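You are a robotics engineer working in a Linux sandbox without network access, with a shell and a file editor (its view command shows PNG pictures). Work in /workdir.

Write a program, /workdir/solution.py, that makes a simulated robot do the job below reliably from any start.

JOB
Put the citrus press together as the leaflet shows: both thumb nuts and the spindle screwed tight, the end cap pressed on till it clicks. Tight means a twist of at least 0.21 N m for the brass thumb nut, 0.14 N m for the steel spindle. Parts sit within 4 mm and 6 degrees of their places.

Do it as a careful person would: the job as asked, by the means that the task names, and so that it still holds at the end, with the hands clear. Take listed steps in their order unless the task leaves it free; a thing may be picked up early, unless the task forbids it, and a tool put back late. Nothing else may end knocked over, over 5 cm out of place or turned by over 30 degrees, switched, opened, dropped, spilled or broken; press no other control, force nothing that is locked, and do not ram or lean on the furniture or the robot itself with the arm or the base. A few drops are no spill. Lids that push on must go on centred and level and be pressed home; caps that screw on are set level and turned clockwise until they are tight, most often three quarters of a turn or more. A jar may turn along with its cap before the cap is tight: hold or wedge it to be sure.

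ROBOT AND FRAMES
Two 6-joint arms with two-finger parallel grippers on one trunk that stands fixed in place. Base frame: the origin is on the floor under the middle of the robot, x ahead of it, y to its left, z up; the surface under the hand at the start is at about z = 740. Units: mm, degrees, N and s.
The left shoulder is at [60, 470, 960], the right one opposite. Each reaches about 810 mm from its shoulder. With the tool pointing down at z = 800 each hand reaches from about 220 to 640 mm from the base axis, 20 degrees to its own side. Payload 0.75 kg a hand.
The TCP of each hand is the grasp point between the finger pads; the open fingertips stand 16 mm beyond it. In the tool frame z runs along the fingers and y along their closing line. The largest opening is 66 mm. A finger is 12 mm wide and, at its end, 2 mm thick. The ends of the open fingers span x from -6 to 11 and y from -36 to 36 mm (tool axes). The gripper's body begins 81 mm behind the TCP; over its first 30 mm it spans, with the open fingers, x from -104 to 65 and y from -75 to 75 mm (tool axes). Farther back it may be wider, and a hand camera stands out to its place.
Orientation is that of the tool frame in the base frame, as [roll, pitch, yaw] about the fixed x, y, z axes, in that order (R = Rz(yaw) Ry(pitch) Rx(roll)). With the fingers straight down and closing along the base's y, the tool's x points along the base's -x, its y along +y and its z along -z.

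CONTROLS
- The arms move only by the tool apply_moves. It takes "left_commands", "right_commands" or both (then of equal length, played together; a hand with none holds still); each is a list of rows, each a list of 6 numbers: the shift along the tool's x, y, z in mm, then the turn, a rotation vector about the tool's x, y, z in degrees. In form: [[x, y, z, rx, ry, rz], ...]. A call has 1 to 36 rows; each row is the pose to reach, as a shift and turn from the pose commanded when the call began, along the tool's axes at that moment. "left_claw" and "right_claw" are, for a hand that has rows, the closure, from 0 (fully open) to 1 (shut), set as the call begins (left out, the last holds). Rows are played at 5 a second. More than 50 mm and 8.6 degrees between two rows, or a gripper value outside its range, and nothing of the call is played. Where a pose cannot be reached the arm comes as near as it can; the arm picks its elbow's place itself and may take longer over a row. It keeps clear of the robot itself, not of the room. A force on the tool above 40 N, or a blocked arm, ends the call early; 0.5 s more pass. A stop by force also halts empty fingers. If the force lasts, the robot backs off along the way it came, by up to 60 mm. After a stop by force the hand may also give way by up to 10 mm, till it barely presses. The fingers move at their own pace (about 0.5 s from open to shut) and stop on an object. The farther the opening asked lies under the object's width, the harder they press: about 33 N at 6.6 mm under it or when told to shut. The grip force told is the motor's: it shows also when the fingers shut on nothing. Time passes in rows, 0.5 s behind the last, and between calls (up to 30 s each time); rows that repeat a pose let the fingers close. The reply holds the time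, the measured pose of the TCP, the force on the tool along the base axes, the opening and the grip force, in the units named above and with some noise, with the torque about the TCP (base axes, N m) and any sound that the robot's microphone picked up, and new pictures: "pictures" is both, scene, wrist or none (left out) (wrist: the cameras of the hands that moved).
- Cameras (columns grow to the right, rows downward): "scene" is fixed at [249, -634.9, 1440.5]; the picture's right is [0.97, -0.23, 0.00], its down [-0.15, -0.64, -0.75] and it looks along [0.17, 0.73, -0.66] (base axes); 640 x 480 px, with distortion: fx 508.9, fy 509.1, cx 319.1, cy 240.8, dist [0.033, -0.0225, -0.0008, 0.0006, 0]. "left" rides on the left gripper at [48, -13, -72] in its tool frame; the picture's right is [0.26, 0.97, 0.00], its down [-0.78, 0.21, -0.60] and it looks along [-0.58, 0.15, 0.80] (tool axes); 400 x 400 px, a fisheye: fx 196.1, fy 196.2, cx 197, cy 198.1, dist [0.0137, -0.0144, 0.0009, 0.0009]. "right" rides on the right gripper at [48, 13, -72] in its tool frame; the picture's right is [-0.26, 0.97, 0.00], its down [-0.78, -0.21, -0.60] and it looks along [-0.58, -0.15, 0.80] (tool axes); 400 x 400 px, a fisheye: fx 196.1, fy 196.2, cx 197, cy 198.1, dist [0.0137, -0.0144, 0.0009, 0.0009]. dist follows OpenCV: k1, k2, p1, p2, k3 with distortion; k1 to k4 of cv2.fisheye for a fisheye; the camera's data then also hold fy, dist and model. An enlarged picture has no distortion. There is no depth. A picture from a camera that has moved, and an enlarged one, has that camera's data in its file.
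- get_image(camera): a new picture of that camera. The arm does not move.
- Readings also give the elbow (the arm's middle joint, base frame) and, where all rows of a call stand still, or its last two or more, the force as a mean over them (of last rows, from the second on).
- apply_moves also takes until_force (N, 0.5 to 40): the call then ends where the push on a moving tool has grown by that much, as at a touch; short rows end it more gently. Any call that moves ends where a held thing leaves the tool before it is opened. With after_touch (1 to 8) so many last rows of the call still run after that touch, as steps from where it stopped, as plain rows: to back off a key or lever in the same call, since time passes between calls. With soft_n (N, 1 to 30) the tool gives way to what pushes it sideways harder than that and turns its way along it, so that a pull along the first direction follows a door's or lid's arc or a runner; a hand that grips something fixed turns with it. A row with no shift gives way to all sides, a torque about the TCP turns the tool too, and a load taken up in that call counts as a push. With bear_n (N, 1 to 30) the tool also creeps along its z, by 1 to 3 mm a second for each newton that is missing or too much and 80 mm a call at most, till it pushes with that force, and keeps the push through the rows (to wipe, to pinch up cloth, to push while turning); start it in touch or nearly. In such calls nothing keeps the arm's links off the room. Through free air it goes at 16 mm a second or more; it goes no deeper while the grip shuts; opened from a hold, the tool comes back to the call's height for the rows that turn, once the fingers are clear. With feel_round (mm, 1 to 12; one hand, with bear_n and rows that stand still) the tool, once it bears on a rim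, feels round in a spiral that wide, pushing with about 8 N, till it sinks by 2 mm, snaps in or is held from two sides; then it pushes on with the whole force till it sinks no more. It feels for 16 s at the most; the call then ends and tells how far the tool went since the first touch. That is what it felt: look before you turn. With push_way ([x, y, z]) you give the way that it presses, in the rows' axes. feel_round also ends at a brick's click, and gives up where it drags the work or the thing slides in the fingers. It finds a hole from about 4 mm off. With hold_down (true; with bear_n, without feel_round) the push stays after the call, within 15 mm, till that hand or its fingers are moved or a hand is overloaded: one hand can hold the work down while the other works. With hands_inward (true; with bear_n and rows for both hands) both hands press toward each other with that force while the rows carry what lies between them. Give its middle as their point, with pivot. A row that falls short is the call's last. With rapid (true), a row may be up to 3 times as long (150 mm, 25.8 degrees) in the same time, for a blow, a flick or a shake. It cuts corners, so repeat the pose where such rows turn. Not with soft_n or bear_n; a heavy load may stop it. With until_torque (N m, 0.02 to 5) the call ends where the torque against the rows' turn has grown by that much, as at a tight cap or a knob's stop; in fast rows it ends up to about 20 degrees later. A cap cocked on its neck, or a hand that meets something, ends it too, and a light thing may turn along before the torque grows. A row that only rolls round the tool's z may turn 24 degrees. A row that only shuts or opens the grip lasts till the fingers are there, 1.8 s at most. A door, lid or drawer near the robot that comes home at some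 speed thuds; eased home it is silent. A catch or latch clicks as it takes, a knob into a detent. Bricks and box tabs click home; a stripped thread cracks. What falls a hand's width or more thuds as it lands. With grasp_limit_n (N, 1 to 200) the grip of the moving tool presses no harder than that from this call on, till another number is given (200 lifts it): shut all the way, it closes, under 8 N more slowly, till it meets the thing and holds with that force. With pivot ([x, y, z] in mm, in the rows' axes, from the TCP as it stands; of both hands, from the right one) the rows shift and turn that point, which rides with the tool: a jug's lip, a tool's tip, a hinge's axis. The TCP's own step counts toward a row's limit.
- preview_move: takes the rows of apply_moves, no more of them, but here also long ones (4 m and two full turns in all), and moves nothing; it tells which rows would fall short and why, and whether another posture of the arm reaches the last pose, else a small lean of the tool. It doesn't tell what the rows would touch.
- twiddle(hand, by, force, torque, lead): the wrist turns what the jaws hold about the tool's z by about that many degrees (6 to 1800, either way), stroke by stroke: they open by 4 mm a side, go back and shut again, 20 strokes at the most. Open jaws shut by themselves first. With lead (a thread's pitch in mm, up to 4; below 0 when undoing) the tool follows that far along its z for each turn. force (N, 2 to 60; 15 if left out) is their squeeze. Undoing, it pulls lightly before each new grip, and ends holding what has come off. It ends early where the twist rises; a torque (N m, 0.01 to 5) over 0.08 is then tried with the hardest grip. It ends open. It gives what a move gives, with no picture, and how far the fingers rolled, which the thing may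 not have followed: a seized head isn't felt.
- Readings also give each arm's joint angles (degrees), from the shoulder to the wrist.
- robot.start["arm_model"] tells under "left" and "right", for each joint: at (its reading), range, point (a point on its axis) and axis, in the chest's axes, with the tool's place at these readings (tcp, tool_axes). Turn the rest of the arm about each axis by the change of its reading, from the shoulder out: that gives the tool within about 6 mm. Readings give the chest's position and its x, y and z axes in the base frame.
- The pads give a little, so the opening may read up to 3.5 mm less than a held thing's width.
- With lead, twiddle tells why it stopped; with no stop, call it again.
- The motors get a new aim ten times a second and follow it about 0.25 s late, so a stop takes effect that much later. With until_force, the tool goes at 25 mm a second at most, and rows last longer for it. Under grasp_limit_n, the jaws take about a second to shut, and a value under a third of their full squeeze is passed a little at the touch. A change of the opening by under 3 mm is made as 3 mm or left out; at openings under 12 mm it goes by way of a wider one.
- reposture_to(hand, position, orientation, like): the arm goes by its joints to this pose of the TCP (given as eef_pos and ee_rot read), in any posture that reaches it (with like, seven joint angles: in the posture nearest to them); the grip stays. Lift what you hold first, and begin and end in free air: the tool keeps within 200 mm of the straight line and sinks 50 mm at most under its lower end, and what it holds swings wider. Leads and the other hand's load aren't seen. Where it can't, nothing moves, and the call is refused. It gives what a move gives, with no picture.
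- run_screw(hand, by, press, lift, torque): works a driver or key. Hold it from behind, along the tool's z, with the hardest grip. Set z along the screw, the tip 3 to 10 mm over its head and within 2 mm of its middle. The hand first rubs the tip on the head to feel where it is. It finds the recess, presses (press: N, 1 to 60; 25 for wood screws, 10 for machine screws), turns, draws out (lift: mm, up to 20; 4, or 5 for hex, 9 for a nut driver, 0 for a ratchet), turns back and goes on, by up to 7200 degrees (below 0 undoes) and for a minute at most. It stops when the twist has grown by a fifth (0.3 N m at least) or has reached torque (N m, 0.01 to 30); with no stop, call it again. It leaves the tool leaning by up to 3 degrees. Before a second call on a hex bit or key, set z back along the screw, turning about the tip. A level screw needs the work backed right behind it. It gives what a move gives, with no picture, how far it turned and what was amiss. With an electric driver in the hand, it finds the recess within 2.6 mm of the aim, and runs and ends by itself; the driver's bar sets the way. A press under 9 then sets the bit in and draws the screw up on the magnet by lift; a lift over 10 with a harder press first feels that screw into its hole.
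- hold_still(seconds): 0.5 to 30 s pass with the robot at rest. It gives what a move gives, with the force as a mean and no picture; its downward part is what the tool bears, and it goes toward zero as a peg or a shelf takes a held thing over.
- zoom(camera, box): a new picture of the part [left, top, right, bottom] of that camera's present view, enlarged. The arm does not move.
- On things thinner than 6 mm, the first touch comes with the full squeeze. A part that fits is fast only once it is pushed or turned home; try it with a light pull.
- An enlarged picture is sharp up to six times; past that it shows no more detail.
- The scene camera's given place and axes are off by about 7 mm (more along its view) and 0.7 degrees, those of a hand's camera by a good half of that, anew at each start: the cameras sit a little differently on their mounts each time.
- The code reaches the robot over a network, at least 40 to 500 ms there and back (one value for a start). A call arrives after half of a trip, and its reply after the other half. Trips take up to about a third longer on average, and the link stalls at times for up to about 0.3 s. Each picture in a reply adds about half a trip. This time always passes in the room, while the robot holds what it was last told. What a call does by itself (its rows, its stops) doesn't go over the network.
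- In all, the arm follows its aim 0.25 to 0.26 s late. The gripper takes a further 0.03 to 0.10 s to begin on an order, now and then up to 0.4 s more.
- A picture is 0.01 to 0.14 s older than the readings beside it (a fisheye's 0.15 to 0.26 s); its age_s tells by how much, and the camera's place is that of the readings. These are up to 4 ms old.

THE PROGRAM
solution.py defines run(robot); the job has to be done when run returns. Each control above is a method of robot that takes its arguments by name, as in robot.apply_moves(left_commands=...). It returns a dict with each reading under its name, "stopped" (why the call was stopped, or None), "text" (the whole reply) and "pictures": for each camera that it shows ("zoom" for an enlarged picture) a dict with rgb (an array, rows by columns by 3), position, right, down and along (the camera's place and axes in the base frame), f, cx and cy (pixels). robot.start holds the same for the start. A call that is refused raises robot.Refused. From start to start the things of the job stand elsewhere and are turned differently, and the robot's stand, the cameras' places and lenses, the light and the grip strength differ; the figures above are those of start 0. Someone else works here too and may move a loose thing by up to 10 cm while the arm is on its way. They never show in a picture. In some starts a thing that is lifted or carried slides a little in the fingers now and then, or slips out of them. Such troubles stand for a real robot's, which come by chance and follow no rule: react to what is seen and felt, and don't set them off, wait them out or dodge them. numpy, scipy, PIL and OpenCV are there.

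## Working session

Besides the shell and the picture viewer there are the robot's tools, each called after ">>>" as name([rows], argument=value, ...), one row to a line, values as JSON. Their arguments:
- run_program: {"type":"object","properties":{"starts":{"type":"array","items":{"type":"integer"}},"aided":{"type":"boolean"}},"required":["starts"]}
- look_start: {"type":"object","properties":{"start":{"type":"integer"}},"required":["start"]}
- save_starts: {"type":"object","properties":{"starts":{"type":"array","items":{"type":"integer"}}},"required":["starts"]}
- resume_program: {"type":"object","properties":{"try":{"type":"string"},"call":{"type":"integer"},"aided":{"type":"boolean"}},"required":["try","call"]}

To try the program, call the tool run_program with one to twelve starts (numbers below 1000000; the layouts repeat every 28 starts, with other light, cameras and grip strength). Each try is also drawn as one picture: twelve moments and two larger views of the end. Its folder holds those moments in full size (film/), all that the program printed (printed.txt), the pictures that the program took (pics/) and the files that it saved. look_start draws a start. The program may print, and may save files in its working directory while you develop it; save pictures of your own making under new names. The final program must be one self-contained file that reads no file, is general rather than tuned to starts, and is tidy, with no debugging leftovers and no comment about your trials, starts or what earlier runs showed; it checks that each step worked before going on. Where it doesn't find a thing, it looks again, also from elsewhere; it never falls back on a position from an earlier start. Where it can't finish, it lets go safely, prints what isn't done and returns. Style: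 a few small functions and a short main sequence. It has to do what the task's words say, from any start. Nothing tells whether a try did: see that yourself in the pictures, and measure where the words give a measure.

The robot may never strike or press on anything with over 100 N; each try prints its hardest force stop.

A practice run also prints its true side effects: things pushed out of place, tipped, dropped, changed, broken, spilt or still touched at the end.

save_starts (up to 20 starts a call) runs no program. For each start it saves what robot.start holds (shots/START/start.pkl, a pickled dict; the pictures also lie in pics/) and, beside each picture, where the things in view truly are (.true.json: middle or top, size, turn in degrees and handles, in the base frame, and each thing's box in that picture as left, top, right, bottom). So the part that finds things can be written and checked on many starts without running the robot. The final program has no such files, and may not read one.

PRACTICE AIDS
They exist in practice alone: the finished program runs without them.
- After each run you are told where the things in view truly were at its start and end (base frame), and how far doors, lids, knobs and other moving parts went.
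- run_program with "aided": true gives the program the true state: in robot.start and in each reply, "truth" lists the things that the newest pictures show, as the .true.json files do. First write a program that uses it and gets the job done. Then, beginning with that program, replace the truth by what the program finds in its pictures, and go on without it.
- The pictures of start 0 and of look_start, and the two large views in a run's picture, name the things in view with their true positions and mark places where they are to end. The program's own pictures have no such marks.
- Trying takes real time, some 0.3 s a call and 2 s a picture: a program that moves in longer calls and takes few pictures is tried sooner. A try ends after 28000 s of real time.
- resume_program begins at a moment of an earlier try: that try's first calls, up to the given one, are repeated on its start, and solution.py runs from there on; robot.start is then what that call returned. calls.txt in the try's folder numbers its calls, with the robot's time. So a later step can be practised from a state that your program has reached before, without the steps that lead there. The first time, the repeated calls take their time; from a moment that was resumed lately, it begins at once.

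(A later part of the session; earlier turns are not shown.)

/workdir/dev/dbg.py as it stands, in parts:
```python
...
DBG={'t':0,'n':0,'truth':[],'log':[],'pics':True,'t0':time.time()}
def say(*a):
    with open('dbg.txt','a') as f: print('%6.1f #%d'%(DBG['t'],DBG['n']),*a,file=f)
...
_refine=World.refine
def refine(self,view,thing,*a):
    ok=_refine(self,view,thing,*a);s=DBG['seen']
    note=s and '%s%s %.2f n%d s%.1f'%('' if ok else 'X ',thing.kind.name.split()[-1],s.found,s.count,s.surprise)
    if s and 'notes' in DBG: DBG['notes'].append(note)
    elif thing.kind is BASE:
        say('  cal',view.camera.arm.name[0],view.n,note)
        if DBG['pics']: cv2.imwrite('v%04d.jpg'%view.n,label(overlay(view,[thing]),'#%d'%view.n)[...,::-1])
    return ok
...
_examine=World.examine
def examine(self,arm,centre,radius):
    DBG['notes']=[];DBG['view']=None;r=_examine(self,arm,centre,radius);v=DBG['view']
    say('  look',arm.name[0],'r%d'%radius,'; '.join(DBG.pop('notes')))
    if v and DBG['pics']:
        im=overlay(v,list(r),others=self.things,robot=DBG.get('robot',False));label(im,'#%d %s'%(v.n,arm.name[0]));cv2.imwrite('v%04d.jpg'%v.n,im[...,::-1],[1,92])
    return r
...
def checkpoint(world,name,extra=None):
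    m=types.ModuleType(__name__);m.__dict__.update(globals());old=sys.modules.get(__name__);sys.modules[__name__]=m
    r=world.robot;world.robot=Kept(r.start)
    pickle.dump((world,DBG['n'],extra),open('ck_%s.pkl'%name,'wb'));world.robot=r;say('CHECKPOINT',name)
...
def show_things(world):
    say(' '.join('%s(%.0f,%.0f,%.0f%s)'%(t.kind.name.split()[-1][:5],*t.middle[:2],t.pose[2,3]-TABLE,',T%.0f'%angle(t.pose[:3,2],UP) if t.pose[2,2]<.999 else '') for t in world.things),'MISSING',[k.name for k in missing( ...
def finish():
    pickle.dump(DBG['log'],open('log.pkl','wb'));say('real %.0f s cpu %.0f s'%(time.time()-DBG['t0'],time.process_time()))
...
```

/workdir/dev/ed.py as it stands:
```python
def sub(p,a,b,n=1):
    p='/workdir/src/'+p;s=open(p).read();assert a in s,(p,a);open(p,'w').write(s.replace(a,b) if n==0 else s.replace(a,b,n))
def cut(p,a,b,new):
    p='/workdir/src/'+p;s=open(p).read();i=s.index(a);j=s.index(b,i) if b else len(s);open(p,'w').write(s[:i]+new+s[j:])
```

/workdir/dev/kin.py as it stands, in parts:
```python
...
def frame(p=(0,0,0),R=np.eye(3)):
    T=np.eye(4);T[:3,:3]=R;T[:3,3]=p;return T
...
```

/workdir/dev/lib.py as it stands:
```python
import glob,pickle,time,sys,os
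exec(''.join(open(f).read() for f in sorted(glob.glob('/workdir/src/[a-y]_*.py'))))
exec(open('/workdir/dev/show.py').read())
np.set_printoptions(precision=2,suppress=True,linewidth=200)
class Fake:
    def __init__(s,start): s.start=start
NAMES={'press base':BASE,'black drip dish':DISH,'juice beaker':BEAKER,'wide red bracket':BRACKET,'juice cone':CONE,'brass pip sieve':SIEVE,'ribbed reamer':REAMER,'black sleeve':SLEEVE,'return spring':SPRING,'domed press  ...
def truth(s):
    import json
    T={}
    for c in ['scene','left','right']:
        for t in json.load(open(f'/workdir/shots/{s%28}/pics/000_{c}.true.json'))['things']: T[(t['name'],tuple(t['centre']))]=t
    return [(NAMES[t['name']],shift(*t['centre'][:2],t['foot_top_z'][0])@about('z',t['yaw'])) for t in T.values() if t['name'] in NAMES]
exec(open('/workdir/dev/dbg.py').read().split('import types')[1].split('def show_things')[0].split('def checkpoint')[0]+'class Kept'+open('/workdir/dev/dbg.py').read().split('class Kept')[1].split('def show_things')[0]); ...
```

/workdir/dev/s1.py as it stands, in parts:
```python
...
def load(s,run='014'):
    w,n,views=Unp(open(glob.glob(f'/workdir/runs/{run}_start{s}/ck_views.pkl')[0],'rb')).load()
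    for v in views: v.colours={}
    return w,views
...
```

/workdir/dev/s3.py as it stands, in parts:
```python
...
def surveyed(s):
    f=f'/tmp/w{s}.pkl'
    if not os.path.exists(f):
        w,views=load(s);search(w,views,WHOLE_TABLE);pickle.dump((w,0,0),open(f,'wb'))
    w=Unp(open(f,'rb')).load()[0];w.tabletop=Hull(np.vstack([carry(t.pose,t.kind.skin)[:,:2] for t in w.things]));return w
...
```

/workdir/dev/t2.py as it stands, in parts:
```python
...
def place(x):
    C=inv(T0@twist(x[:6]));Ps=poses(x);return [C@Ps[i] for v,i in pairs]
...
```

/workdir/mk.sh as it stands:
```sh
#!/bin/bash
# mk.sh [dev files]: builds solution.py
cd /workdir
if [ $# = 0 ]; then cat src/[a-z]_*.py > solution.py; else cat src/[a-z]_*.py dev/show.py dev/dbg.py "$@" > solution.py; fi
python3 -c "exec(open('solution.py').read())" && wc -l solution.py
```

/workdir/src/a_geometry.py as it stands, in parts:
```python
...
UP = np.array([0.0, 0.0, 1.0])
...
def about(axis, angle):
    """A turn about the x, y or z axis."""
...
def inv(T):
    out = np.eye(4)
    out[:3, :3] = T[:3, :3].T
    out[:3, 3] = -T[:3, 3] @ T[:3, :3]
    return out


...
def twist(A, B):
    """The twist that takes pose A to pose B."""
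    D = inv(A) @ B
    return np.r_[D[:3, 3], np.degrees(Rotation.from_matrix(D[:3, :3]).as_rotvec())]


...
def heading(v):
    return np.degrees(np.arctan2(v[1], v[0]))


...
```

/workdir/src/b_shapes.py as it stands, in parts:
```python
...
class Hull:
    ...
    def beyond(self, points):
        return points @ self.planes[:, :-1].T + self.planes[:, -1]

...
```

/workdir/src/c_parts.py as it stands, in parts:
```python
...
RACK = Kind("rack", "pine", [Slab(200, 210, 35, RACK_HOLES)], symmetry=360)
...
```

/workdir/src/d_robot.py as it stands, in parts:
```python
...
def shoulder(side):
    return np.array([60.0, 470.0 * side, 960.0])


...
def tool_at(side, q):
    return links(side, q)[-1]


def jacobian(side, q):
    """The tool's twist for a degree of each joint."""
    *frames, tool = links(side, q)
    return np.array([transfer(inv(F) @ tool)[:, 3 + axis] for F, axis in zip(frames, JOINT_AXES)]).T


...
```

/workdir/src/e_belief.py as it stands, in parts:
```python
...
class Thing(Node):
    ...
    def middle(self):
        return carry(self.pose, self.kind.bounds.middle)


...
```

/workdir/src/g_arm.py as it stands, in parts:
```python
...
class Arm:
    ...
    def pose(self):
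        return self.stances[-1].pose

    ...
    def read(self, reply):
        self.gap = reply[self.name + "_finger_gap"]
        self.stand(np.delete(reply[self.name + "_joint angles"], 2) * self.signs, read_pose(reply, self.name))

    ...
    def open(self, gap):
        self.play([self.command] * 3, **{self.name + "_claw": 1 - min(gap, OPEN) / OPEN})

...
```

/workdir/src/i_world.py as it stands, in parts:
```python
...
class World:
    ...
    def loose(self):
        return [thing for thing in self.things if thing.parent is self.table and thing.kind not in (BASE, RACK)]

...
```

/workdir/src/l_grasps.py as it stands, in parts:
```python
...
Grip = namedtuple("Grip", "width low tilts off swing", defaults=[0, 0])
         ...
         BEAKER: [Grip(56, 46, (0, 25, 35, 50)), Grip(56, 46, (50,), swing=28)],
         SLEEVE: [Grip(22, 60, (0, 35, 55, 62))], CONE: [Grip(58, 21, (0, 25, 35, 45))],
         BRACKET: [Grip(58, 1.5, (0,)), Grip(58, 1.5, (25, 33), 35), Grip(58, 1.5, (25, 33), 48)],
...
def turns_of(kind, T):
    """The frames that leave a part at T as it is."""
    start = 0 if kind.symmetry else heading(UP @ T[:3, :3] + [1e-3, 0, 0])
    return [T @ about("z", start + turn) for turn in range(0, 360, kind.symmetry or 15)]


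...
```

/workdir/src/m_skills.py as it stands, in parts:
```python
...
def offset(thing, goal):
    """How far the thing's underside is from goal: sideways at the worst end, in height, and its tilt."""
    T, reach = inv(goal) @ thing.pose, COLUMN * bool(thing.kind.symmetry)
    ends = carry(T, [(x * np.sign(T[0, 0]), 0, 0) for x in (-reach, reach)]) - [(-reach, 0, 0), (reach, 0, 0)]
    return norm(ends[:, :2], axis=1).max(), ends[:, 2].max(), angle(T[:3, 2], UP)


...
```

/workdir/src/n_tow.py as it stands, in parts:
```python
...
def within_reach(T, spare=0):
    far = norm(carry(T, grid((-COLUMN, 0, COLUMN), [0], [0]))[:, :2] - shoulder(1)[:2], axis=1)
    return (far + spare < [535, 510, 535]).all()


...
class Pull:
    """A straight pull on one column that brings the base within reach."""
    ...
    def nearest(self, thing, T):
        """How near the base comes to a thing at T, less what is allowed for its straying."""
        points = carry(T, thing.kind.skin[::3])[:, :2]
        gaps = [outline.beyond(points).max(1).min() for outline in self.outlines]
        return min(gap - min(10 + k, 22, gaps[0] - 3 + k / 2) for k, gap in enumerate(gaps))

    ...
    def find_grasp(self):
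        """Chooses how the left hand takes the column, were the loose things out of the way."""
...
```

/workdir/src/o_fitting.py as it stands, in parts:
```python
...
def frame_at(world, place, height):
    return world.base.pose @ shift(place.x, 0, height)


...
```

```bash
cd /workdir; python3 - <<'E'
exec(open('/workdir/dev/ed.py').read())
sub('l_grasps.py','start = 0 if kind.symmetry else heading(UP @ T[:3, :3] + [1e-3, 0, 0])','start = 0 if kind.symmetry or abs(T[2, 2]) > 0.998 else heading(T[2])')
sub('l_grasps.py','CONE: [Grip(58, 21, (0, 25, 35, 45))]','CONE: [Grip(58, 21, (0, 25, 35, 45, 60))]')
E
cat > dev/s4.py <<'E'
exec(open('/workdir/dev/s3.py').read().split("if __name__=='__main__':\n  for s in map(int,sys.argv[1:]):\n    w=surveyed")[0])
w=surveyed(11);home=heading(shoulder(1)-w.base.middle);rack=[t for t in w.things if t.kind is RACK][0]
for x in (-58,58):
  for turn in range(-40,61,10):
    p=Pull(w,x,about('z',home+turn)[:3,0]);print(x,turn,len(p.trail),within_reach(p.trail[-1]),round(p.nearest(rack,rack.pose)),round(w.tabletop.beyond(p.outlines[-1].corners).max()),[t.kind.name.split()[-1] for t in w.loose() if p.nearest(t,t.pose)<0],p.find_grasp())
E
python3 dev/s4.py
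```

```text
-58 -40 45 False 52 139 ['bracket', 'nut'] False
-58 -30 45 False 52 69 ['bracket', 'dish', 'nut', 'plate', 'beaker'] False
-58 -20 45 True 52 54 ['bridge', 'bracket', 'dish', 'nut', 'plate', 'beaker'] False
-58 -10 43 True 52 28 ['bridge', 'bracket', 'dish', 'nut', 'plate', 'beaker'] False
-58 0 42 True 52 71 ['bridge', 'dish', 'nut', 'plate', 'beaker'] False
-58 10 42 True 47 110 ['bridge', 'dish', 'nut', 'plate', 'beaker'] False
-58 20 45 True 41 166 ['bridge', 'dish', 'nut', 'nut', 'beaker'] False
-58 30 45 False 35 181 ['sleeve', 'dish', 'nut', 'beaker'] False
-58 40 45 False 19 192 ['sleeve', 'nut', 'spring', 'beaker'] False
-58 50 45 False -2 196 ['sleeve', 'nut', 'sieve', 'spring', 'beaker'] False
-58 60 45 False -25 193 ['sleeve', 'nut', 'sieve', 'spring', 'beaker'] False
58 -40 45 False 52 163 ['bracket', 'nut'] False
58 -30 42 True 52 123 ['bracket', 'nut'] False
58 -20 37 True 52 71 ['bracket', 'nut', 'plate'] False
58 -10 35 True 52 38 ['bridge', 'bracket', 'dish', 'nut', 'plate', 'beaker'] False
58 0 35 True 52 32 ['bridge', 'bracket', 'dish', 'nut', 'plate', 'beaker'] False
58 10 35 True 52 65 ['bridge', 'dish', 'nut', 'plate', 'beaker'] False
58 20 37 True 52 106 ['bridge', 'dish', 'nut', 'plate', 'beaker'] False
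58 30 40 True 52 147 ['bridge', 'dish', 'nut', 'plate', 'beaker'] False
58 40 45 True 42 196 ['dish', 'nut', 'beaker'] False
58 50 45 False 26 185 ['sleeve', 'dish', 'nut', 'beaker'] False
58 60 45 False 8 176 ['sleeve', 'dish', 'nut', 'beaker'] False
```

```bash
cd /workdir; cat > dev/trace.py <<'E'
def wrap(name,before=None,after=None):
    f=globals()[name]
    def g(*a,**k):
        if before: before(*a,**k)
        r=f(*a,**k)
        if after: after(r,*a,**k)
        return r
    globals()[name]=g
def rep(thing,goal,m): say(m,thing.kind.name,'offset',np.array(offset(thing,goal)),(inv(goal)@thing.pose)[:3,3])
wrap('pick',lambda m:say('PICK',m.thing.kind.name,m.arm.name,m.thing.middle[:2].round(),'->',m.place.frame[:3,3].round(),'tilt',m.hold.tilt,'cost %.1f'%m.cost),lambda r,m:say('  held gap',m.arm.gap,'in hand',twist(inv(m.hold.pose),m.thing.local@inv(about('z',heading((m.thing.local@m.hold.pose)[:2,0]))))[:3] if 0 else twist(m.hold.pose,about('z',heading(m.hold.pose[:2,1])-heading(inv(m.thing.local)[:2,1]))@inv(m.thing.local))))
wrap('tow',lambda p:say('TOW',p.x,round(heading(p.way)),len(p.trail),p.hold.tilt,'from',p.world.base.pose[:2,3],round(heading(p.world.base.pose[:2,0])),'expect',p.trail[min(len(p.trail)-1,10)][:2,3],round(heading(p.trail[min(len(p.trail)-1,10)][:2,0]))),lambda r,p:say('TOWED',p.world.base.pose[:2,3],round(heading(p.world.base.pose[:2,0]))))
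wrap('wiggle',lambda a,g,r:rep(a.held,g,' WIGGLE'),lambda _,a,g,r:rep(a.held,g,' wiggled'))
wrap('pass_gate',None,lambda _,a,p,g:rep(a.held,frame_at(a.world,p,g),' gate %g'%g))
wrap('inspect',None,lambda _,w,t,p:rep(t,frame_at(w,p,p.seat),'DONE'))
wrap('look_round',None,lambda _,w:show_things(w))
wrap('survey',None,lambda _,w:(show_things(w),checkpoint(w,'survey')))
DBG['step']=0
def _after(r,w,task,*a):
    DBG['step']+=1;checkpoint(w,(a[0].kind.name.split()[-1]+('' if not a[0].x else '+' if a[0].x>0 else '-')) if a else 'towed')
wrap('persist',None,_after)
_print=print
def print(*a,**k):
    if 'file' in k: return _print(*a,**k)
    say('PRINT',*a,[f.name for f in traceback.extract_tb(sys.exc_info()[2])if f.name not in('g','persist')][-5:] if sys.exc_info()[0] else '')
_run=run
def guarded(f,*a):
    try: f(*a)
    except Exception: say(traceback.format_exc()[-1500:])
    finish()
def run(robot): guarded(_run,robot)
E
./mk.sh dev/trace.py
```

```text
2000 solution.py
```

>>> run_program(starts=[1,17,19])

```text
start 1: the program ran to its end; ended at 148 s after 113 calls; force stops 0; side effects: none; picture: runs/020_start1/film.png
truly, at the start (base frame, mm): press base middle [449.0, 123.0, 857.0], turned -88.0 degrees; black drip dish middle [628.0, 314.0, 747.0], turned -85.0 degrees; juice beaker middle [708.0, 296.0, 770.0], turned 82.0 degrees; wide red bracket middle [539.0, 308.0, 744.0], turned -92.0 degrees; juice cone middle [352.0, -39.0, 754.0], turned -156.0 degrees; brass pip sieve middle [295.0, -163.0, 748.0], turned -110.0 degrees; ribbed reamer middle [314.0, -246.0, 757.0], turned -56.0 degrees; black sleeve middle [642.0, -131.0, 782.0], turned 98.0 degrees; return spring middle [519.0, -287.0, 767.0], turned 11.0 degrees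; black sleeve middle [548.0, -28.0, 782.0], turned 60.0 degrees; return spring middle [385.0, -222.0, 767.0], turned 22.0 degrees; domed press plate middle [381.0, 322.0, 751.0], turned -88.0 degrees; narrow red bridge middle [299.0, 342.0, 747.0], turned -78.0 degrees; black handwheel middle [336.0, 193.0, 746.0], turned 79.0 degrees; brass thumb nut middle [357.0, 115.0, 747.0], turned 83.0 degrees; brass thumb nut middle [546.0, 162.0, 747.0], turned 58.0 degrees
truly, at the end (base frame, mm): press base middle [449.0, 123.0, 857.0], turned -88.0 degrees; black drip dish middle [628.0, 314.0, 747.0], turned -85.0 degrees; juice beaker middle [708.0, 296.0, 770.0], turned 82.0 degrees; wide red bracket middle [539.0, 308.0, 744.0], turned -92.0 degrees; juice cone middle [352.0, -39.0, 754.0], turned -156.0 degrees; brass pip sieve middle [295.0, -163.0, 748.0], turned -110.0 degrees; ribbed reamer middle [314.0, -246.0, 757.0], turned -56.0 degrees; black sleeve middle [642.0, -131.0, 782.0], turned 98.0 degrees; return spring middle [519.0, -287.0, 767.0], turned 11.0 degrees; black sleeve middle [548.0, -28.0, 782.0], turned 60.0 degrees; return spring middle [385.0, -222.0, 767.0], turned 22.0 degrees; domed press plate middle [381.0, 322.0, 751.0], turned -88.0 degrees; narrow red bridge middle [299.0, 342.0, 747.0], turned -78.0 degrees; black handwheel middle [336.0, 193.0, 746.0], turned 79.0 degrees; brass thumb nut middle [357.0, 115.0, 747.0], turned 83.0 degrees; brass thumb nut middle [546.0, 162.0, 747.0], turned 58.0 degrees

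start 17: the program ran to its end; ended at 130 s after 103 calls; force stops 0; side effects: none; picture: runs/020_start17/film.png
truly, at the start (base frame, mm): press base middle [480.0, 75.0, 857.0], turned -89.0 degrees; black drip dish middle [601.0, 135.0, 747.0], turned -116.0 degrees; juice beaker middle [641.0, 286.0, 770.0], turned -84.0 degrees; wide red bracket middle [459.0, 272.0, 744.0], turned -89.0 degrees; juice cone middle [649.0, -230.0, 755.0], turned -78.0 degrees; brass pip sieve middle [326.0, -132.0, 748.0], turned -101.0 degrees; ribbed reamer middle [267.0, -272.0, 757.0], turned 6.0 degrees; black sleeve middle [549.0, -111.0, 787.0], turned -108.0 degrees; return spring middle [615.0, 70.0, 767.0], turned 174.0 degrees; black sleeve middle [646.0, 7.0, 782.0], turned 60.0 degrees; return spring middle [295.0, -67.0, 767.0], turned 154.0 degrees; domed press plate middle [629.0, 400.0, 751.0], turned -27.0 degrees; narrow red bridge middle [310.0, 339.0, 747.0], turned -65.0 degrees; black handwheel middle [311.0, 31.0, 746.0], turned 166.0 degrees; brass thumb nut middle [319.0, 136.0, 747.0], turned 152.0 degrees; brass thumb nut middle [546.0, 290.0, 747.0], turned 110.0 degrees
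truly, at the end (base frame, mm): press base middle [480.0, 75.0, 857.0], turned -89.0 degrees; black drip dish middle [601.0, 135.0, 747.0], turned -116.0 degrees; juice beaker middle [641.0, 286.0, 770.0], turned -84.0 degrees; wide red bracket middle [459.0, 272.0, 744.0], turned -89.0 degrees; juice cone middle [649.0, -230.0, 755.0], turned -78.0 degrees; brass pip sieve middle [326.0, -132.0, 748.0], turned -101.0 degrees; ribbed reamer middle [267.0, -272.0, 757.0], turned 6.0 degrees; black sleeve middle [549.0, -111.0, 787.0], turned -108.0 degrees; return spring middle [615.0, 70.0, 767.0], turned 174.0 degrees; black sleeve middle [646.0, 7.0, 782.0], turned 60.0 degrees; return spring middle [295.0, -67.0, 767.0], turned 154.0 degrees; domed press plate middle [629.0, 400.0, 751.0], turned -27.0 degrees; narrow red bridge middle [310.0, 339.0, 747.0], turned -65.0 degrees; black handwheel middle [311.0, 31.0, 746.0], turned 166.0 degrees; brass thumb nut middle [319.0, 136.0, 747.0], turned 152.0 degrees; brass thumb nut middle [546.0, 290.0, 747.0], turned 110.0 degrees

start 19: the program ran to its end; ended at 133 s after 104 calls; force stops 0; side effects: none; picture: runs/020_start19/film.png
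truly, at the start (base frame, mm): press base middle [540.0, -32.0, 857.0], turned 32.0 degrees; black drip dish middle [479.0, 365.0, 747.0], turned -26.0 degrees; juice beaker middle [626.0, 127.0, 770.0], turned -94.0 degrees; wide red bracket middle [503.0, 202.0, 744.0], turned -110.0 degrees; juice cone middle [635.0, -220.0, 755.0], turned -78.0 degrees; brass pip sieve middle [324.0, -227.0, 748.0], turned -93.0 degrees; ribbed reamer middle [280.0, -326.0, 757.0], turned -102.0 degrees; black sleeve middle [288.0, -378.0, 782.0], turned -156.0 degrees; return spring middle [283.0, -38.0, 767.0], turned 13.0 degrees; black sleeve middle [741.0, -252.0, 782.0], turned -7.0 degrees; return spring middle [358.0, -298.0, 767.0], turned -171.0 degrees; domed press plate middle [334.0, 310.0, 751.0], turned -40.0 degrees; narrow red bridge middle [298.0, 100.0, 747.0], turned 116.0 degrees; black handwheel middle [367.0, -121.0, 746.0], turned 86.0 degrees; brass thumb nut middle [416.0, 100.0, 747.0], turned 92.0 degrees; brass thumb nut middle [620.0, 246.0, 747.0], turned -92.0 degrees
truly, at the end (base frame, mm): press base middle [540.0, -32.0, 857.0], turned 32.0 degrees; black drip dish middle [479.0, 365.0, 747.0], turned -26.0 degrees; juice beaker middle [626.0, 127.0, 770.0], turned -94.0 degrees; wide red bracket middle [503.0, 202.0, 744.0], turned -110.0 degrees; juice cone middle [635.0, -220.0, 755.0], turned -78.0 degrees; brass pip sieve middle [324.0, -227.0, 748.0], turned -93.0 degrees; ribbed reamer middle [280.0, -326.0, 757.0], turned -102.0 degrees; black sleeve middle [288.0, -378.0, 782.0], turned -156.0 degrees; return spring middle [283.0, -38.0, 767.0], turned 13.0 degrees; black sleeve middle [741.0, -252.0, 782.0], turned -7.0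 degrees; return spring middle [358.0, -298.0, 767.0], turned -171.0 degrees; domed press plate middle [334.0, 310.0, 751.0], turned -40.0 degrees; narrow red bridge middle [298.0, 100.0, 747.0], turned 116.0 degrees; black handwheel middle [367.0, -121.0, 746.0], turned 86.0 degrees; brass thumb nut middle [416.0, 100.0, 747.0], turned 92.0 degrees; brass thumb nut middle [620.0, 246.0, 747.0], turned -92.0 degrees
```

```bash
cd /workdir; tail -16 runs/020_start1/dbg.txt | cut -c1-200; tail -5 runs/020_start19/dbg.txt | cut -c1-200
```

```text
    pick(move)
    ~~~~^^^^^^
  File "solution.py", line 1975, in g
    r=f(*a,**k)
  File "solution.py", line 1542, in pick
    grasp(arm, thing, move.hold, approach(arm, thing, move.hold, move.pick))
                                 ~~~~~~~~^^^^^^^^^^^^^^^^^^^^^^^^^^^^^^^^^^
  File "solution.py", line 1522, in approach
    confirm(arm, thing)
    ~~~~~~~^^^^^^^^^^^^
  File "solution.py", line 1496, in confirm
    if arm.world.examine(arm, thing.middle, thing.kind.bounds.radius + 8 + tries, tries).get(thing):
       ~~~~~~~~~~~~~~~~~^^^^^^^^^^^^^^^^^^^^^^^^^^^^^^^^^^^^^^^^^^^^^^^^^^^^^^^^^^^^^^^^
TypeError: examine() takes 4 positional arguments but 5 were given

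 148.2 #113 real 152 s cpu 41 s
    if arm.world.examine(arm, thing.middle, thing.kind.bounds.radius + 8 + tries, tries).get(thing):
       ~~~~~~~~~~~~~~~~~^^^^^^^^^^^^^^^^^^^^^^^^^^^^^^^^^^^^^^^^^^^^^^^^^^^^^^^^^^^^^^^^
TypeError: examine() takes 4 positional arguments but 5 were given

 132.7 #104 real 138 s cpu 36 s
```

```bash
cd /workdir; sed -i 's/def examine(self,arm,centre,radius):/def examine(self,arm,centre,radius,tries=2):/; s/r=_examine(self,arm,centre,radius)/r=_examine(self,arm,centre,radius,tries)/; s/def refine(self,view,thing,\*a):/def refine(self,view,thing,*a,**k):/; s/ok=_refine(self,view,thing,\*a)/ok=_refine(self,view,thing,*a,**k)/' dev/dbg.py; ./mk.sh dev/trace.py; python3 -m pyflakes solution.py 2>&1 | head -3
```

```text
2000 solution.py
python3.13: No module named pyflakes
```

>>> run_program(starts=[1,19])

```text
start 1: the program ran to its end; ended at 1815 s after 1443 calls; force stops 0; side effects: none; picture: runs/021_start1/film.png
truly, at the start (base frame, mm): press base middle [449.0, 123.0, 857.0], turned -88.0 degrees; black drip dish middle [628.0, 314.0, 747.0], turned -85.0 degrees; juice beaker middle [708.0, 296.0, 770.0], turned 82.0 degrees; wide red bracket middle [539.0, 308.0, 744.0], turned -92.0 degrees; juice cone middle [352.0, -39.0, 754.0], turned -156.0 degrees; brass pip sieve middle [295.0, -163.0, 748.0], turned -110.0 degrees; ribbed reamer middle [314.0, -246.0, 757.0], turned -56.0 degrees; black sleeve middle [642.0, -131.0, 782.0], turned 98.0 degrees; return spring middle [519.0, -287.0, 767.0], turned 11.0 degrees; black sleeve middle [548.0, -28.0, 782.0], turned 60.0 degrees; return spring middle [385.0, -222.0, 767.0], turned 22.0 degrees; domed press plate middle [381.0, 322.0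, 751.0], turned -88.0 degrees; narrow red bridge middle [299.0, 342.0, 747.0], turned -78.0 degrees; black handwheel middle [336.0, 193.0, 746.0], turned 79.0 degrees; brass thumb nut middle [357.0, 115.0, 747.0], turned 83.0 degrees; brass thumb nut middle [546.0, 162.0, 747.0], turned 58.0 degrees
truly, at the end (base frame, mm):

start 19: the program ran to its end; ended at 51 s after 40 calls; force stops 0; side effects: none; picture: runs/021_start19/film.png
truly, at the start (base frame, mm): press base middle [540.0, -32.0, 857.0], turned 32.0 degrees; black drip dish middle [479.0, 365.0, 747.0], turned -26.0 degrees; juice beaker middle [626.0, 127.0, 770.0], turned -94.0 degrees; wide red bracket middle [503.0, 202.0, 744.0], turned -110.0 degrees; juice cone middle [635.0, -220.0, 755.0], turned -78.0 degrees; brass pip sieve middle [324.0, -227.0, 748.0], turned -93.0 degrees; ribbed reamer middle [280.0, -326.0, 757.0], turned -102.0 degrees; black sleeve middle [288.0, -378.0, 782.0], turned -156.0 degrees; return spring middle [283.0, -38.0, 767.0], turned 13.0 degrees; black sleeve middle [741.0, -252.0, 782.0], turned -7.0 degrees; return spring middle [358.0, -298.0, 767.0], turned -171.0 degrees; domed press plate middle [334.0, 310.0, 751.0], turned -40.0 degrees; narrow red bridge middle [298.0, 100.0, 747.0], turned 116.0 degrees; black handwheel middle [367.0, -121.0, 746.0], turned 86.0 degrees; brass thumb nut middle [416.0, 100.0, 747.0], turned 92.0 degrees; brass thumb nut middle [620.0, 246.0, 747.0], turned -92.0 degrees
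truly, at the end (base frame, mm): press base middle [540.0, -32.0, 857.0], turned 32.0 degrees; black drip dish middle [479.0, 365.0, 747.0], turned -26.0 degrees; juice beaker middle [626.0, 127.0, 770.0], turned -94.0 degrees; wide red bracket middle [503.0, 202.0, 744.0], turned -110.0 degrees; juice cone middle [635.0, -220.0, 755.0], turned -78.0 degrees; brass pip sieve middle [324.0, -227.0, 748.0], turned -93.0 degrees; ribbed reamer middle [280.0, -326.0, 757.0], turned -102.0 degrees; return spring middle [283.0, -38.0, 767.0], turned 13.0 degrees; black sleeve middle [741.0, -252.0, 782.0], turned -7.0 degrees; return spring middle [358.0, -298.0, 767.0], turned -171.0 degrees; domed press plate middle [334.0, 310.0, 751.0], turned -40.0 degrees; narrow red bridge middle [298.0, 100.0, 747.0], turned 116.0 degrees; black handwheel middle [367.0, -121.0, 746.0], turned 86.0 degrees; brass thumb nut middle [416.0, 100.0, 747.0], turned 92.0 degrees; brass thumb nut middle [620.0, 246.0, 747.0], turned -92.0 degrees; steel spindle middle [354.0, -366.0, 753.0], turned -123.0 degrees
```

```bash
cd /workdir; cut -c1-160 runs/021_start19/dbg.txt | tail -12; echo; grep -v "cal \|follow\|  look\|    go" runs/021_start1/dbg.txt | cut -c1-190 | head -90
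```

```text
   6.9 #3     follow l 15 to [  4. -28. 124. -40.  70.  75.] dq [-0.1  0.1  0.3  0.  -0.2  0.3]
  19.6 #13     follow l 16 to [-68.   0.  98.  41.  67.  24.] dq [-0.2 -0.  -0.1 -0.2 -0.1 -0. ]
  33.4 #23     follow l 44 to [-14. -19. 137. -92.  39. -78.] dq [-0.1 -0.1 -0.1  0.6 -0.2 -0.6]
  45.3 #32     follow l 24 to [ -3.  11.  88. -47.  88.  15.] dq [-0.1 -0.  -0.1  0.1 -0.2 -0.3]
  45.3 #40 PRINT Given up (the base was not found). Not done: drip dish, beaker, sleeve, sleeve, bracket, juice cone, pip sieve, reamer, spring, spring, press p
  45.3 #40 real 50 s cpu 16 s

 113.9 #110 base(448,126,-0) sleev(641,-130,-0) bridg(297,346,-0) handw(335,196,-0) sleev(546,-26,-0) brack(538,312,-0) cap(308,101,-0) rack(503,-168,-0) dish(627,318,-0) reame(313,-245,-0) 
 113.9 #110 CHECKPOINT survey
 113.9 #110 PICK thumb nut left [356. 117.] -> [285.  15. 740.] tilt 0 cost 1.6
 150.3 #116 PRINT Trouble: the thumb nut is not where it was ['bring_base_near', 'set_down', 'pick', 'approach', 'confirm']
 202.8 #186 base(448,126,-0) sleev(642,-130,-1) bridg(297,345,-0) handw(334,196,-0) sleev(547,-26,-1) brack(538,312,-1) cap(308,101,-1) rack(503,-168,-0) dish(627,317,-1) reame(313,-245,-1) 
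 202.8 #186 PICK thumb nut left [352.  66.] -> [285.  15. 740.] tilt 0 cost 1.6
 228.5 #197   held gap 28.8 in hand [-0.14  0.13  0.4  -0.21  0.39 -0.  ]
 245.9 #208 PICK handwheel left [334. 196.] -> [300. 195. 740.] tilt 0 cost 2.8
 265.1 #218   held gap 54.0 in hand [-0.13  0.09 -0.17 -0.47 -0.2   0.  ]
 268.7 #221 apply_moves STOPPED stopped in row 5 (left hand): the held thing left the tool; the commanded pose is now the measured one
 321.7 #292 base(448,126,-0) sleev(642,-130,-1) bridg(297,346,-1) sleev(547,-26,-1) brack(538,312,-1) cap(308,101,-1) rack(503,-168,-0) dish(627,317,-1) reame(313,-246,-1) plate(379,325,-1) 
 321.7 #292 TOW -58.0 -172 8 66 from [447.46 126.25] 93 expect [402.21 111.95] 68
 415.4 #383 base(411,122,-1) sleev(642,-130,-2) bridg(296,346,-1) sleev(547,-26,-1) brack(538,312,-1) cap(308,101,-1) rack(503,-168,-0) dish(627,318,-1) reame(312,-246,-1) plate(379,326,-1) 
 415.4 #383 CHECKPOINT towed
 415.4 #383 PICK drip dish left [627. 318.] -> [410. 122. 754.] tilt 45 cost 5.6
 443.8 #396   held gap 55.1 in hand [ 1.45  0.2  -0.9   0.13  0.18 -0.13]
 464.1 #409  gate 20 drip dish offset [ 1.38 -5.67  0.38] [ 1.06 -0.89 -5.67]
 479.9 #418 DONE drip dish offset [ 1.38 -0.74  0.12] [-0.77 -1.15 -0.74]
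 479.9 #418 CHECKPOINT dish
 479.9 #418 PICK beaker left [707. 300.] -> [410. 122. 757.] tilt 50 cost 4.3
 496.1 #428   held gap 54.4 in hand [ 0.25  0.05  0.07 -0.22 -0.69  0.26]
 514.1 #441  gate 29 beaker offset [ 0.26 -8.41  0.08] [ 0.1   0.24 -8.41]
 529.9 #450 DONE beaker offset [0.27 0.5  0.23] [-0.26 -0.08  0.5 ]
 529.9 #450 CHECKPOINT beaker
 529.9 #450 PICK sleeve right [547. -26.] -> [390.  68. 759.] tilt 62 cost 3.5
 560.8 #467   held gap 20.9 in hand [ 0.71 -0.27 -1.13 -0.05 -0.5   0.09]
 575.8 #480  gate 235 sleeve offset [ 1.27 -8.01  0.35] [-0.94  0.86 -8.01]
 583.6 #489  gate 206.5 sleeve offset [ 1.09 -7.19  0.29] [-1.06 -0.24 -7.19]
 602.7 #499 DONE sleeve offset [0.55 0.34 0.21] [ 0.53 -0.12  0.34]
 602.7 #499 CHECKPOINT sleeve-
 602.7 #499 PICK sleeve right [ 642. -130.] -> [270.  75. 740.] tilt 35 cost 2.3
 628.1 #513   held gap 20.5 in hand [ 0.22 -0.38 -1.3  -0.36 -0.03  0.25]
 649.7 #524 PICK sleeve left [270.  77.] -> [431. 176. 759.] tilt 55 cost 3.1
 672.2 #535   held gap 20.5 in hand [ 0.22  0.13 -0.12  0.37 -1.14 -0.54]
 684.5 #547  gate 235 sleeve offset [ 2.04 -6.8   0.41] [-1.62  1.24 -6.8 ]
 691.2 #553  WIGGLE sleeve offset [2.94 7.68 0.92] [-0.86 -2.82  7.68]
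 696.9 #554  wiggled sleeve offset [0.67 0.04 0.2 ] [0.64 0.2  0.04]
 696.9 #556  gate 206.5 sleeve offset [ 1.33 -6.38  0.85] [ 0.33  1.29 -6.38]
 720.2 #567 DONE sleeve offset [0.81 0.45 0.19] [-0.16 -0.79  0.45]
 720.2 #567 CHECKPOINT sleeve+
 720.2 #567 PICK thumb nut left [545. 165.] -> [540.  90. 740.] tilt 38 cost 4.1
 737.9 #578   held gap 29.2 in hand [ 0.17 -0.03  0.31 -0.11 -0.01  0.09]
 754.8 #589 PICK thumb nut left [540.  91.] -> [540.  90. 740.] tilt 38 cost 4.4
 770.8 #598 apply_moves STOPPED stopped in row 4 (left hand): the held thing left the tool; the commanded pose is now the measured one
 827.0 #672 base(411,122,-1) sleev(432,175,19) bridg(297,346,-1,T4) sleev(390,68,19) brack(538,312,-3) cap(307,101,-2) rack(503,-168,-1) dish(411,121,13) reame(312,-246,-1) plate(378,325,-2)
 827.0 #672 PICK thumb nut left [538.  90.] -> [540.  90. 740.] tilt 38 cost 4.4
 848.1 #683   held gap 29.2 in hand [ 0.04  0.32  0.32  0.73  0.14 -0.57]
 863.4 #693 PICK thumb nut left [540.  91.] -> [540.  90. 740.] tilt 38 cost 4.4
 880.7 #704   held gap 29.2 in hand [-1.47 -0.03  0.12 -0.2   0.65  0.16]
 895.9 #714 PICK thumb nut left [540.  91.] -> [540.  90. 740.] tilt 38 cost 4.4
 915.5 #727   held gap 29.2 in hand [-0.59  0.02 -0.28 -0.05  0.52  0.04]
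 930.6 #737 PICK thumb nut left [540.  90.] -> [540.  90. 740.] tilt 38 cost 4.4
 950.1 #750   held gap 29.2 in hand [-1.01  0.02 -0.63  0.12  0.55 -0.09]
 966.2 #761 PICK thumb nut left [541.  90.] -> [540.  90. 740.] tilt 38 cost 4.4
 985.9 #774   held gap 29.2 in hand [-0.47  0.03 -0.16  0.04  0.48 -0.03]
1001.0 #784 PICK thumb nut left [540.  91.] -> [540.  90. 740.] tilt 38 cost 4.4
1018.8 #794 apply_moves STOPPED stopped in row 4 (left hand): the held thing left the tool; the commanded pose is now the measured one
1072.8 #866 base(411,121,-1) sleev(432,175,19) bridg(297,346,-2) sleev(390,68,19) brack(538,312,-3) cap(307,101,-2) rack(503,-168,-1) dish(411,121,13) reame(312,-246,-1) plate(379,326,-1,T4)
1072.8 #866 PICK thumb nut left [544.  92.] -> [540.  90. 740.] tilt 38 cost 4.4
1098.6 #882   held gap 28.8 in hand [ 1.19  0.24  0.38  0.47  0.9  -0.36]
1114.7 #893 PICK thumb nut left [540.  91.] -> [540.  90. 740.] tilt 38 cost 4.4
1136.1 #908   held gap 28.8 in hand [-0.66  0.02 -0.78  0.19  0.77 -0.15]
1152.2 #919 PICK thumb nut left [540.  90.] -> [540.  90. 740.] tilt 38 cost 4.4
1169.6 #930   held gap 28.6 in hand [-0.19 -0.01 -0.47 -0.15  0.26  0.12]
1185.0 #940 PICK thumb nut left [541.  90.] -> [540.  90. 740.] tilt 38 cost 4.4
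1203.8 #952   held gap 28.8 in hand [-0.15 -0.17 -0.9   0.09  1.18 -0.07]
1219.0 #962 PICK thumb nut left [542.  90.] -> [540.  90. 740.] tilt 38 cost 4.4
1240.2 #974   held gap 28.6 in hand [-0.39  0.11 -0.1   0.94 -0.9   0.72]
1260.5 #986 PICK thumb nut left [542.  90.] -> [540.  90. 740.] tilt 38 cost 4.4
1283.0 #999   held gap 29.0 in hand [-0.29  0.19 -0.07  0.94 -1.57  0.72]
1304.1 #1011 PRINT Trouble: the bracket did not get to its place ['put_in', 'fetch']
1352.3 #1081 base(411,121,-1) sleev(432,175,19) bridg(296,346,-2) sleev(390,68,19) brack(538,313,-3) cap(307,101,-2) rack(503,-168,-1) dish(411,121,13) reame(312,-246,-1) plate(378,325,-2,T8
1352.3 #1081 PICK thumb nut left [541.  90.] -> [540.  90. 740.] tilt 38 cost 4.6
1372.3 #1092   held gap 29.0 in hand [-0.44  0.11  0.11  0.56  0.59 -0.44]
1387.7 #1102 PICK thumb nut left [539.  90.] -> [540.  90. 740.] tilt 38 cost 4.4
1404.2 #1112   held gap 29.0 in hand [-0.5  -0.02  0.19  0.13  0.66 -0.1 ]
1419.6 #1122 PICK thumb nut left [541.  90.] -> [540.  90. 740.] tilt 38 cost 4.4
1436.1 #1132   held gap 29.0 in hand [-0.22 -0.1  -0.81 -0.05  0.99  0.04]
1452.5 #1143 PICK thumb nut left [541.  91.] -> [540.  90. 740.] tilt 38 cost 4.4
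1469.3 #1154   held gap 29.0 in hand [-1.13 -0.02 -0.61 -0.07  0.24  0.06]
1484.7 #1164 PICK thumb nut left [540.  89.] -> [540.  90. 740.] tilt 38 cost 4.4
1504.8 #1175   held gap 28.8 in hand [-0.1   0.26  0.04  1.15 -1.35  0.88]
1524.7 #1187 PICK thumb nut left [542.  90.] -> [540.  90. 740.] tilt 38 cost 4.4
1547.9 #1201   held gap 28.6 in hand [ 0.17  0.14 -1.03  0.79 -1.61  0.6 ]
1568.2 #1213 PRINT Trouble: the bracket did not get to its place ['put_in', 'fetch']
1617.0 #1285 base(411,122,-1) sleev(432,175,19) bridg(296,347,-2,T3) sleev(390,68,19) brack(538,313,-4) cap(307,102,-3) rack(503,-168,-1) dish(411,121,13) reame(312,-246,-2) plate(378,326,-2
1617.0 #1285 PICK thumb nut left [541.  90.] -> [540.  90. 740.] tilt 38 cost 4.7
1643.1 #1298   held gap 29.0 in hand [-0.14 -0.34  0.69  0.08  0.86  0.06]
1663.4 #1310 PICK thumb nut left [541.  90.] -> [540.  90. 740.] tilt 38 cost 4.4
1683.0 #1323   held gap 29.0 in hand [ 0.1  -0.17 -0.34 -0.11  1.39  0.09]
```

```bash
cd /workdir; f=runs/021_start1/dbg.txt; grep -n "PRINT" $f | cut -c1-220 | head -8; sed -n '/PICK handwheel/,/STOPPED/p' $f | tail -8 | cut -c1-170; sed -n '/TOW /,/PRINT/p' $f | cut -c1-170 | head -30;  sed -n '/#589 PICK/,/STOPPED/p' $f | tail -5 | cut -c1-170; sed -n '/#784 PICK/,/STOPPED/p' $f | tail -3 | cut -c1-170; grep "#292 base" $f | cut -c150-520; grep SOUND $f | head
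```

```text
31: 150.3 #116 PRINT Trouble: the thumb nut is not where it was ['bring_base_near', 'set_down', 'pick', 'approach', 'confirm']
79: 268.7 #221 PRINT Trouble: stopped in row 5 (left hand): the held thing left the tool; the commanded pose is now the measured one ['go', 'go', 'follow', 'follow', 'play']
112: 358.4 #308 PRINT Trouble: apply_moves was refused: row 1 steps farther than a row can; nothing moved ['follow', 'play', 'act', 'call', 'call']
353: 770.8 #598 PRINT Trouble: stopped in row 4 (left hand): the held thing left the tool; the commanded pose is now the measured one ['go', 'go', 'follow', 'follow', 'play']
487:1018.8 #794 PRINT Trouble: stopped in row 4 (left hand): the held thing left the tool; the commanded pose is now the measured one ['go', 'go', 'follow', 'follow', 'play']
637:1304.1 #1011 PRINT Trouble: the bracket did not get to its place ['put_in', 'fetch']
772:1568.2 #1213 PRINT Trouble: the bracket did not get to its place ['put_in', 'fetch']
862:1755.3 #1368 PRINT Trouble: stopped in row 4 (left hand): the held thing left the tool; the commanded pose is now the measured one ['go', 'go', 'follow', 'follow', 'play']
 258.4 #213   look l r49 base 0.84 n85 s0.9; handwheel 0.59 n254 s1.1
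 260.3 #214     go l by [ -1.2   0.2 -20. ] err [ 0.  -0.5 -0.3] 0.25 F [ 1. -0.  2.] 
 263.4 #216     go l by [ 0.  0. 15.] err [0.5 0.  0.1] 0.30 F [ 1. -1. -3.] 
 265.1 #217     go l by [ 0.2  0.2 74.9] err [-1.1  0.1 -0.7] 0.22 F [-0. -0. -4.] 
 265.1 #218   look l r49 base 0.71 n327 s1.0; handwheel 0.53 n230 s0.7
 265.1 #218   held gap 54.0 in hand [-0.13  0.09 -0.17 -0.47 -0.2   0.  ]
 266.9 #220   look l r49 handwheel 0.51 n233 s0.1
 268.7 #221 apply_moves STOPPED stopped in row 5 (left hand): the held thing left the tool; the commanded pose is now the measured one
 321.7 #292 TOW -58.0 -172 8 66 from [447.46 126.25] 93 expect [402.21 111.95] 68
 330.8 #293     follow l 17 to [-53.  13. 100. -97. -24.  86.] dq [ 0.1  0.1 -0.3  0.2  0.7 -0.3]
 332.2 #295   look l r165 base 0.69 n168 s0.9; sleeve 0.97 n62 s0.9; rack 0.81 n139 s1.0
 334.2 #296     go l by [  0.4   1.8 -35.8] err [-1.2  0.9 -3.4] 0.67 F [0. 0. 2.] 
 334.2 #297   look l r165 base 0.66 n264 s0.8; sleeve 0.91 n58 s0.5; rack 0.72 n155 s0.8; spindle 0.67 n15 s0.4
 336.3 #298     go l by [ 1.5 -0.5  2.6] err [ 0.7 -2.1  0.7] 0.39 F [-2.  3.  1.] 
 337.3 #299     go l by [-0.7  2.1 -0.7] err [-0.4  0.8  0.4] 0.38 F [ 3. -4. -1.] 
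 343.0 #300     follow l 24 to [-53.  40. 107. -40. -38.  23.] dq [-0.   0.3 -0.5 -0.   0.5  0.2]
 343.0 #300     go l by [   0.4   -0.8 -185.1] err [ 0.4 -2.2 -1.8] 0.45 F [-2.  3.  3.] 
 344.1 #301     go l by [-0.4  2.2  1.8] err [ 0.9 -0.1  0.9] 0.23 F [ 3. -3. -4.] 
 345.1 #302     go l by [-0.9  0.1 -0.9] err [ 0.7 -0.   1. ] 0.36 F [ 0. -2. -1.] 
 348.5 #304     go l by [-20.8  -3.1   0. ] err [ 7.6  4.6 -0.1] 0.63 F [ 9. -7. -3.] T
 350.4 #305     go l by [-25.3  -9.7   0.2] err [13.4 10.2 -0.2] 2.02 F [10. -5. -4.] T
 352.6 #306     go l by [-33.8 -17.3   0.3] err [20.9 17.3 -0.1] 3.12 F [ 9. -3. -3.] T
 355.3 #307     go l by [-43.3 -26.1   0. ] err [28.8 25.2  0.2] 4.40 F [10.  2. -2.] T
 358.4 #308     go l by [-52.2 -35.1  -0.4] err [44.6 34.7  0.9] 6.76 F [ 9. 12.  4.] T
 358.4 #308 PRINT Trouble: apply_moves was refused: row 1 steps farther than a row can; nothing moved ['follow', 'play', 'act', 'call', 'call']
 764.3 #593     go l by [  2.4   1.9 -76.9] err [-0.5  0.2 -1.5] 0.36 F [-5.  2.  2.] 
 764.3 #594   look l r31 nut 0.55 n274 s2.0
 766.0 #595     go l by [  1.    0.4 -14.8] err [-0.4  1.1 -0.6] 0.35 F [-0. -1.  2.] 
 767.1 #596     go l by [ 0.4 -1.1  0.6] err [-0.6  0.7 -0.8] 0.20 F [ 1. -0. -1.] 
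 770.8 #598 apply_moves STOPPED stopped in row 4 (left hand): the held thing left the tool; the commanded pose is now the measured one
1013.6 #791     go l by [ -1.3   1.1 -16.3] err [-0.7 -0.2  0. ] 0.16 F [-3.  1.  2.] 
1016.7 #793     go l by [ 0.  0. 15.] err [ 0.3  0.6 -1.3] 0.29 F [ 6. -4. -5.] 
1018.8 #794 apply_moves STOPPED stopped in row 4 (left hand): the held thing left the tool; the commanded pose is now the measured one
-1) reame(313,-246,-1) plate(379,325,-1) cone(350,-37,-1) nut(545,165,-1) sieve(293,-162,-1) beake(707,299,-1) sprin(518,-285,-1) sprin(383,-221,-1) spind(594,32,12,T90) nut(284,16,-1) handw(304,188,-0) MISSING []
```

```bash
cd /workdir; cat > dev/j1.py <<'E'
exec(open('/workdir/dev/lib.py').read())
L=pickle.load(open(sys.argv[1]+'/log.pkl','rb'));a,b=int(sys.argv[2]),int(sys.argv[3]);side=int(sys.argv[4]) if len(sys.argv)>4 else 0;nm=['left','right'][side]
for i,(c,k,bf,r,n) in enumerate(L[:-1]):
    if a<=n<=b:
        cmd,rd=L[i+1][2][side];J=jacobian(1-2*side,rd);T=tool_at(1-2*side,rd);F=T[:3,:3].T@r[nm+'_ft_force'];M=T[:3,:3].T@r[nm+'_ft_torque']
        tau=J[:3].T@F*57.3/1000+J[3:].T@M
        print(n,c[:6],'q',rd.round(),'dev',(rd-cmd).round(1),'tau',tau.round(1),'F',r[nm+'_ft_force'],r[nm+'_finger_gap'])
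E
python3 dev/j1.py runs/021_start1 300 312; cd runs/021_start19; ls pics | wc -l; ls pics | tr '\n' ' '
```

```text
300 apply_ q [-52.  40. 106. -45. -38.  23.] dev [ 0.   0.3  0.7 -0.2  0.6  0.4] tau [ 0.4 -0.9  0.5 -0.2 -0.3  0. ] F [-2.3, 3.2, 2.7] 35.5
301 apply_ q [-52.  40. 106. -46. -38.  23.] dev [ 0.1  2.  -0.1  0.1  0.4  0.2] tau [-0.3  1.6 -0.1  0.1  0.6  0. ] F [2.8, -3.1, -3.8] 35.5
302 apply_ q [-52.  40. 107. -46. -38.  23.] dev [ 0.1  1.  -0.1 -0.2  0.2 -0. ] tau [-0.7 -0.  -0.5  0.2  0.1 -0. ] F [0.5, -2.1, -0.6] 35.5
303 apply_ q [-52.  40. 107. -45. -38.  22.] dev [ 0.1  1.  -0.   0.1  0.1 -0.3] tau [-0.3 -0.9 -2.5  0.4 -0.2 -0.1] F [5.5, -5.9, -0.5] 6.8
304 apply_ q [-54.  39. 109. -48. -40.  23.] dev [ 1.1  2.1 -0.4  0.4  0.6  0.1] tau [ 0.6 -0.1 -2.9  0.6 -0.1  0. ] F [9.1, -7.0, -2.8] 7.0
305 apply_ q [-56.  39. 110. -51. -42.  24.] dev [ 1.7  2.2 -0.5 -0.6  0.2  0.6] tau [ 1.8  0.4 -2.3  0.4 -0.2  0.1] F [10.1, -5.0, -3.5] 7.0
306 apply_ q [-58.  38. 111. -54. -43.  25.] dev [ 2.8  2.  -0.2 -0.3  0.1  0. ] tau [ 2.6  0.6 -1.6  0.1 -0.3  0.1] F [9.4, -2.6, -3.2] 7.2
307 apply_ q [-60.  38. 112. -59. -45.  26.] dev [ 3.9  1.9  0.2 -0.5 -0.2  0.4] tau [ 4.3  0.5 -0.5 -0.3 -0.8  0.1] F [9.7, 2.1, -1.8] 7.4
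308 apply_ q [-62.  38. 112. -64. -47.  28.] dev [ 5.8  0.2  0.8 -1.  -0.6  0.7] tau [ 7.5 -1.3  1.  -1.1 -2.3  0.1] F [9.1, 11.8, 4.4] 7.4
309 apply_ q [-64.  38. 111. -64. -47.  28.] dev [ 3.9  0.4  0.7 -1.1 -0.6  0.7] tau [ 5.2 -1.2  1.6 -1.  -1.9  0.2] F [3.8, 11.1, 5.0] 38.3
310 apply_ q [-64.  36. 112. -66. -46.  31.] dev [ 0.2  2.  -0.1 -0.4  0.   0.3] tau [-0.2  1.8 -0.1  0.1  0.6  0. ] F [2.2, -3.3, -4.5] 36.4
311 apply_ q [-59.   7. 108. -99. -31.  80.] dev [-0.2  1.6  1.  -0.4 -0.1  0.2] tau [-0.2  1.3  0.7 -0.2  0.2  0. ] F [0.4, -1.2, -2.3] 36.2
312 apply_ q [  4. -24. 119. -40.  76.  79.] dev [ 0.   0.7  0.3 -0.1 -0.3  0.1] tau [ 0.3  0.2 -0.9 -0.3 -0.7 -0. ] F [3.4, -0.5, 0.7] 36.2
62
000_left.json 000_left.png 000_right.json 000_right.png 000_scene.json 000_scene.png 008_zoom.json 008_zoom.png 009_zoom.json 009_zoom.png 010_zoom.json 010_zoom.png 011_zoom.json 011_zoom.png 013_zoom.json 013_zoom.png 014_zoom.json 014_zoom.png 017_zoom.json 017_zoom.png 018_zoom.json 018_zoom.png 019_zoom.json 019_zoom.png 020_zoom.json 020_zoom.png 021_zoom.json 021_zoom.png 022_zoom.json 022_zoom.png 023_zoom.json 023_zoom.png 029_zoom.json 029_zoom.png 030_zoom.json 030_zoom.png 031_zoom.json 031_zoom.png 032_zoom.json 032_zoom.png 033_zoom.json 033_zoom.png 034_zoom.json 034_zoom.png 035_zoom.json 035_zoom.png 039_zoom.json 039_zoom.png 040_zoom.json 040_zoom.png 041_zoom.json 041_zoom.png 042_zoom.json 042_zoom.png 043_zoom.json 043_zoom.png 044_zoom.json 044_zoom.png 045_zoom.json 045_zoom.png 047_zoom.json 047_zoom.png 
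```

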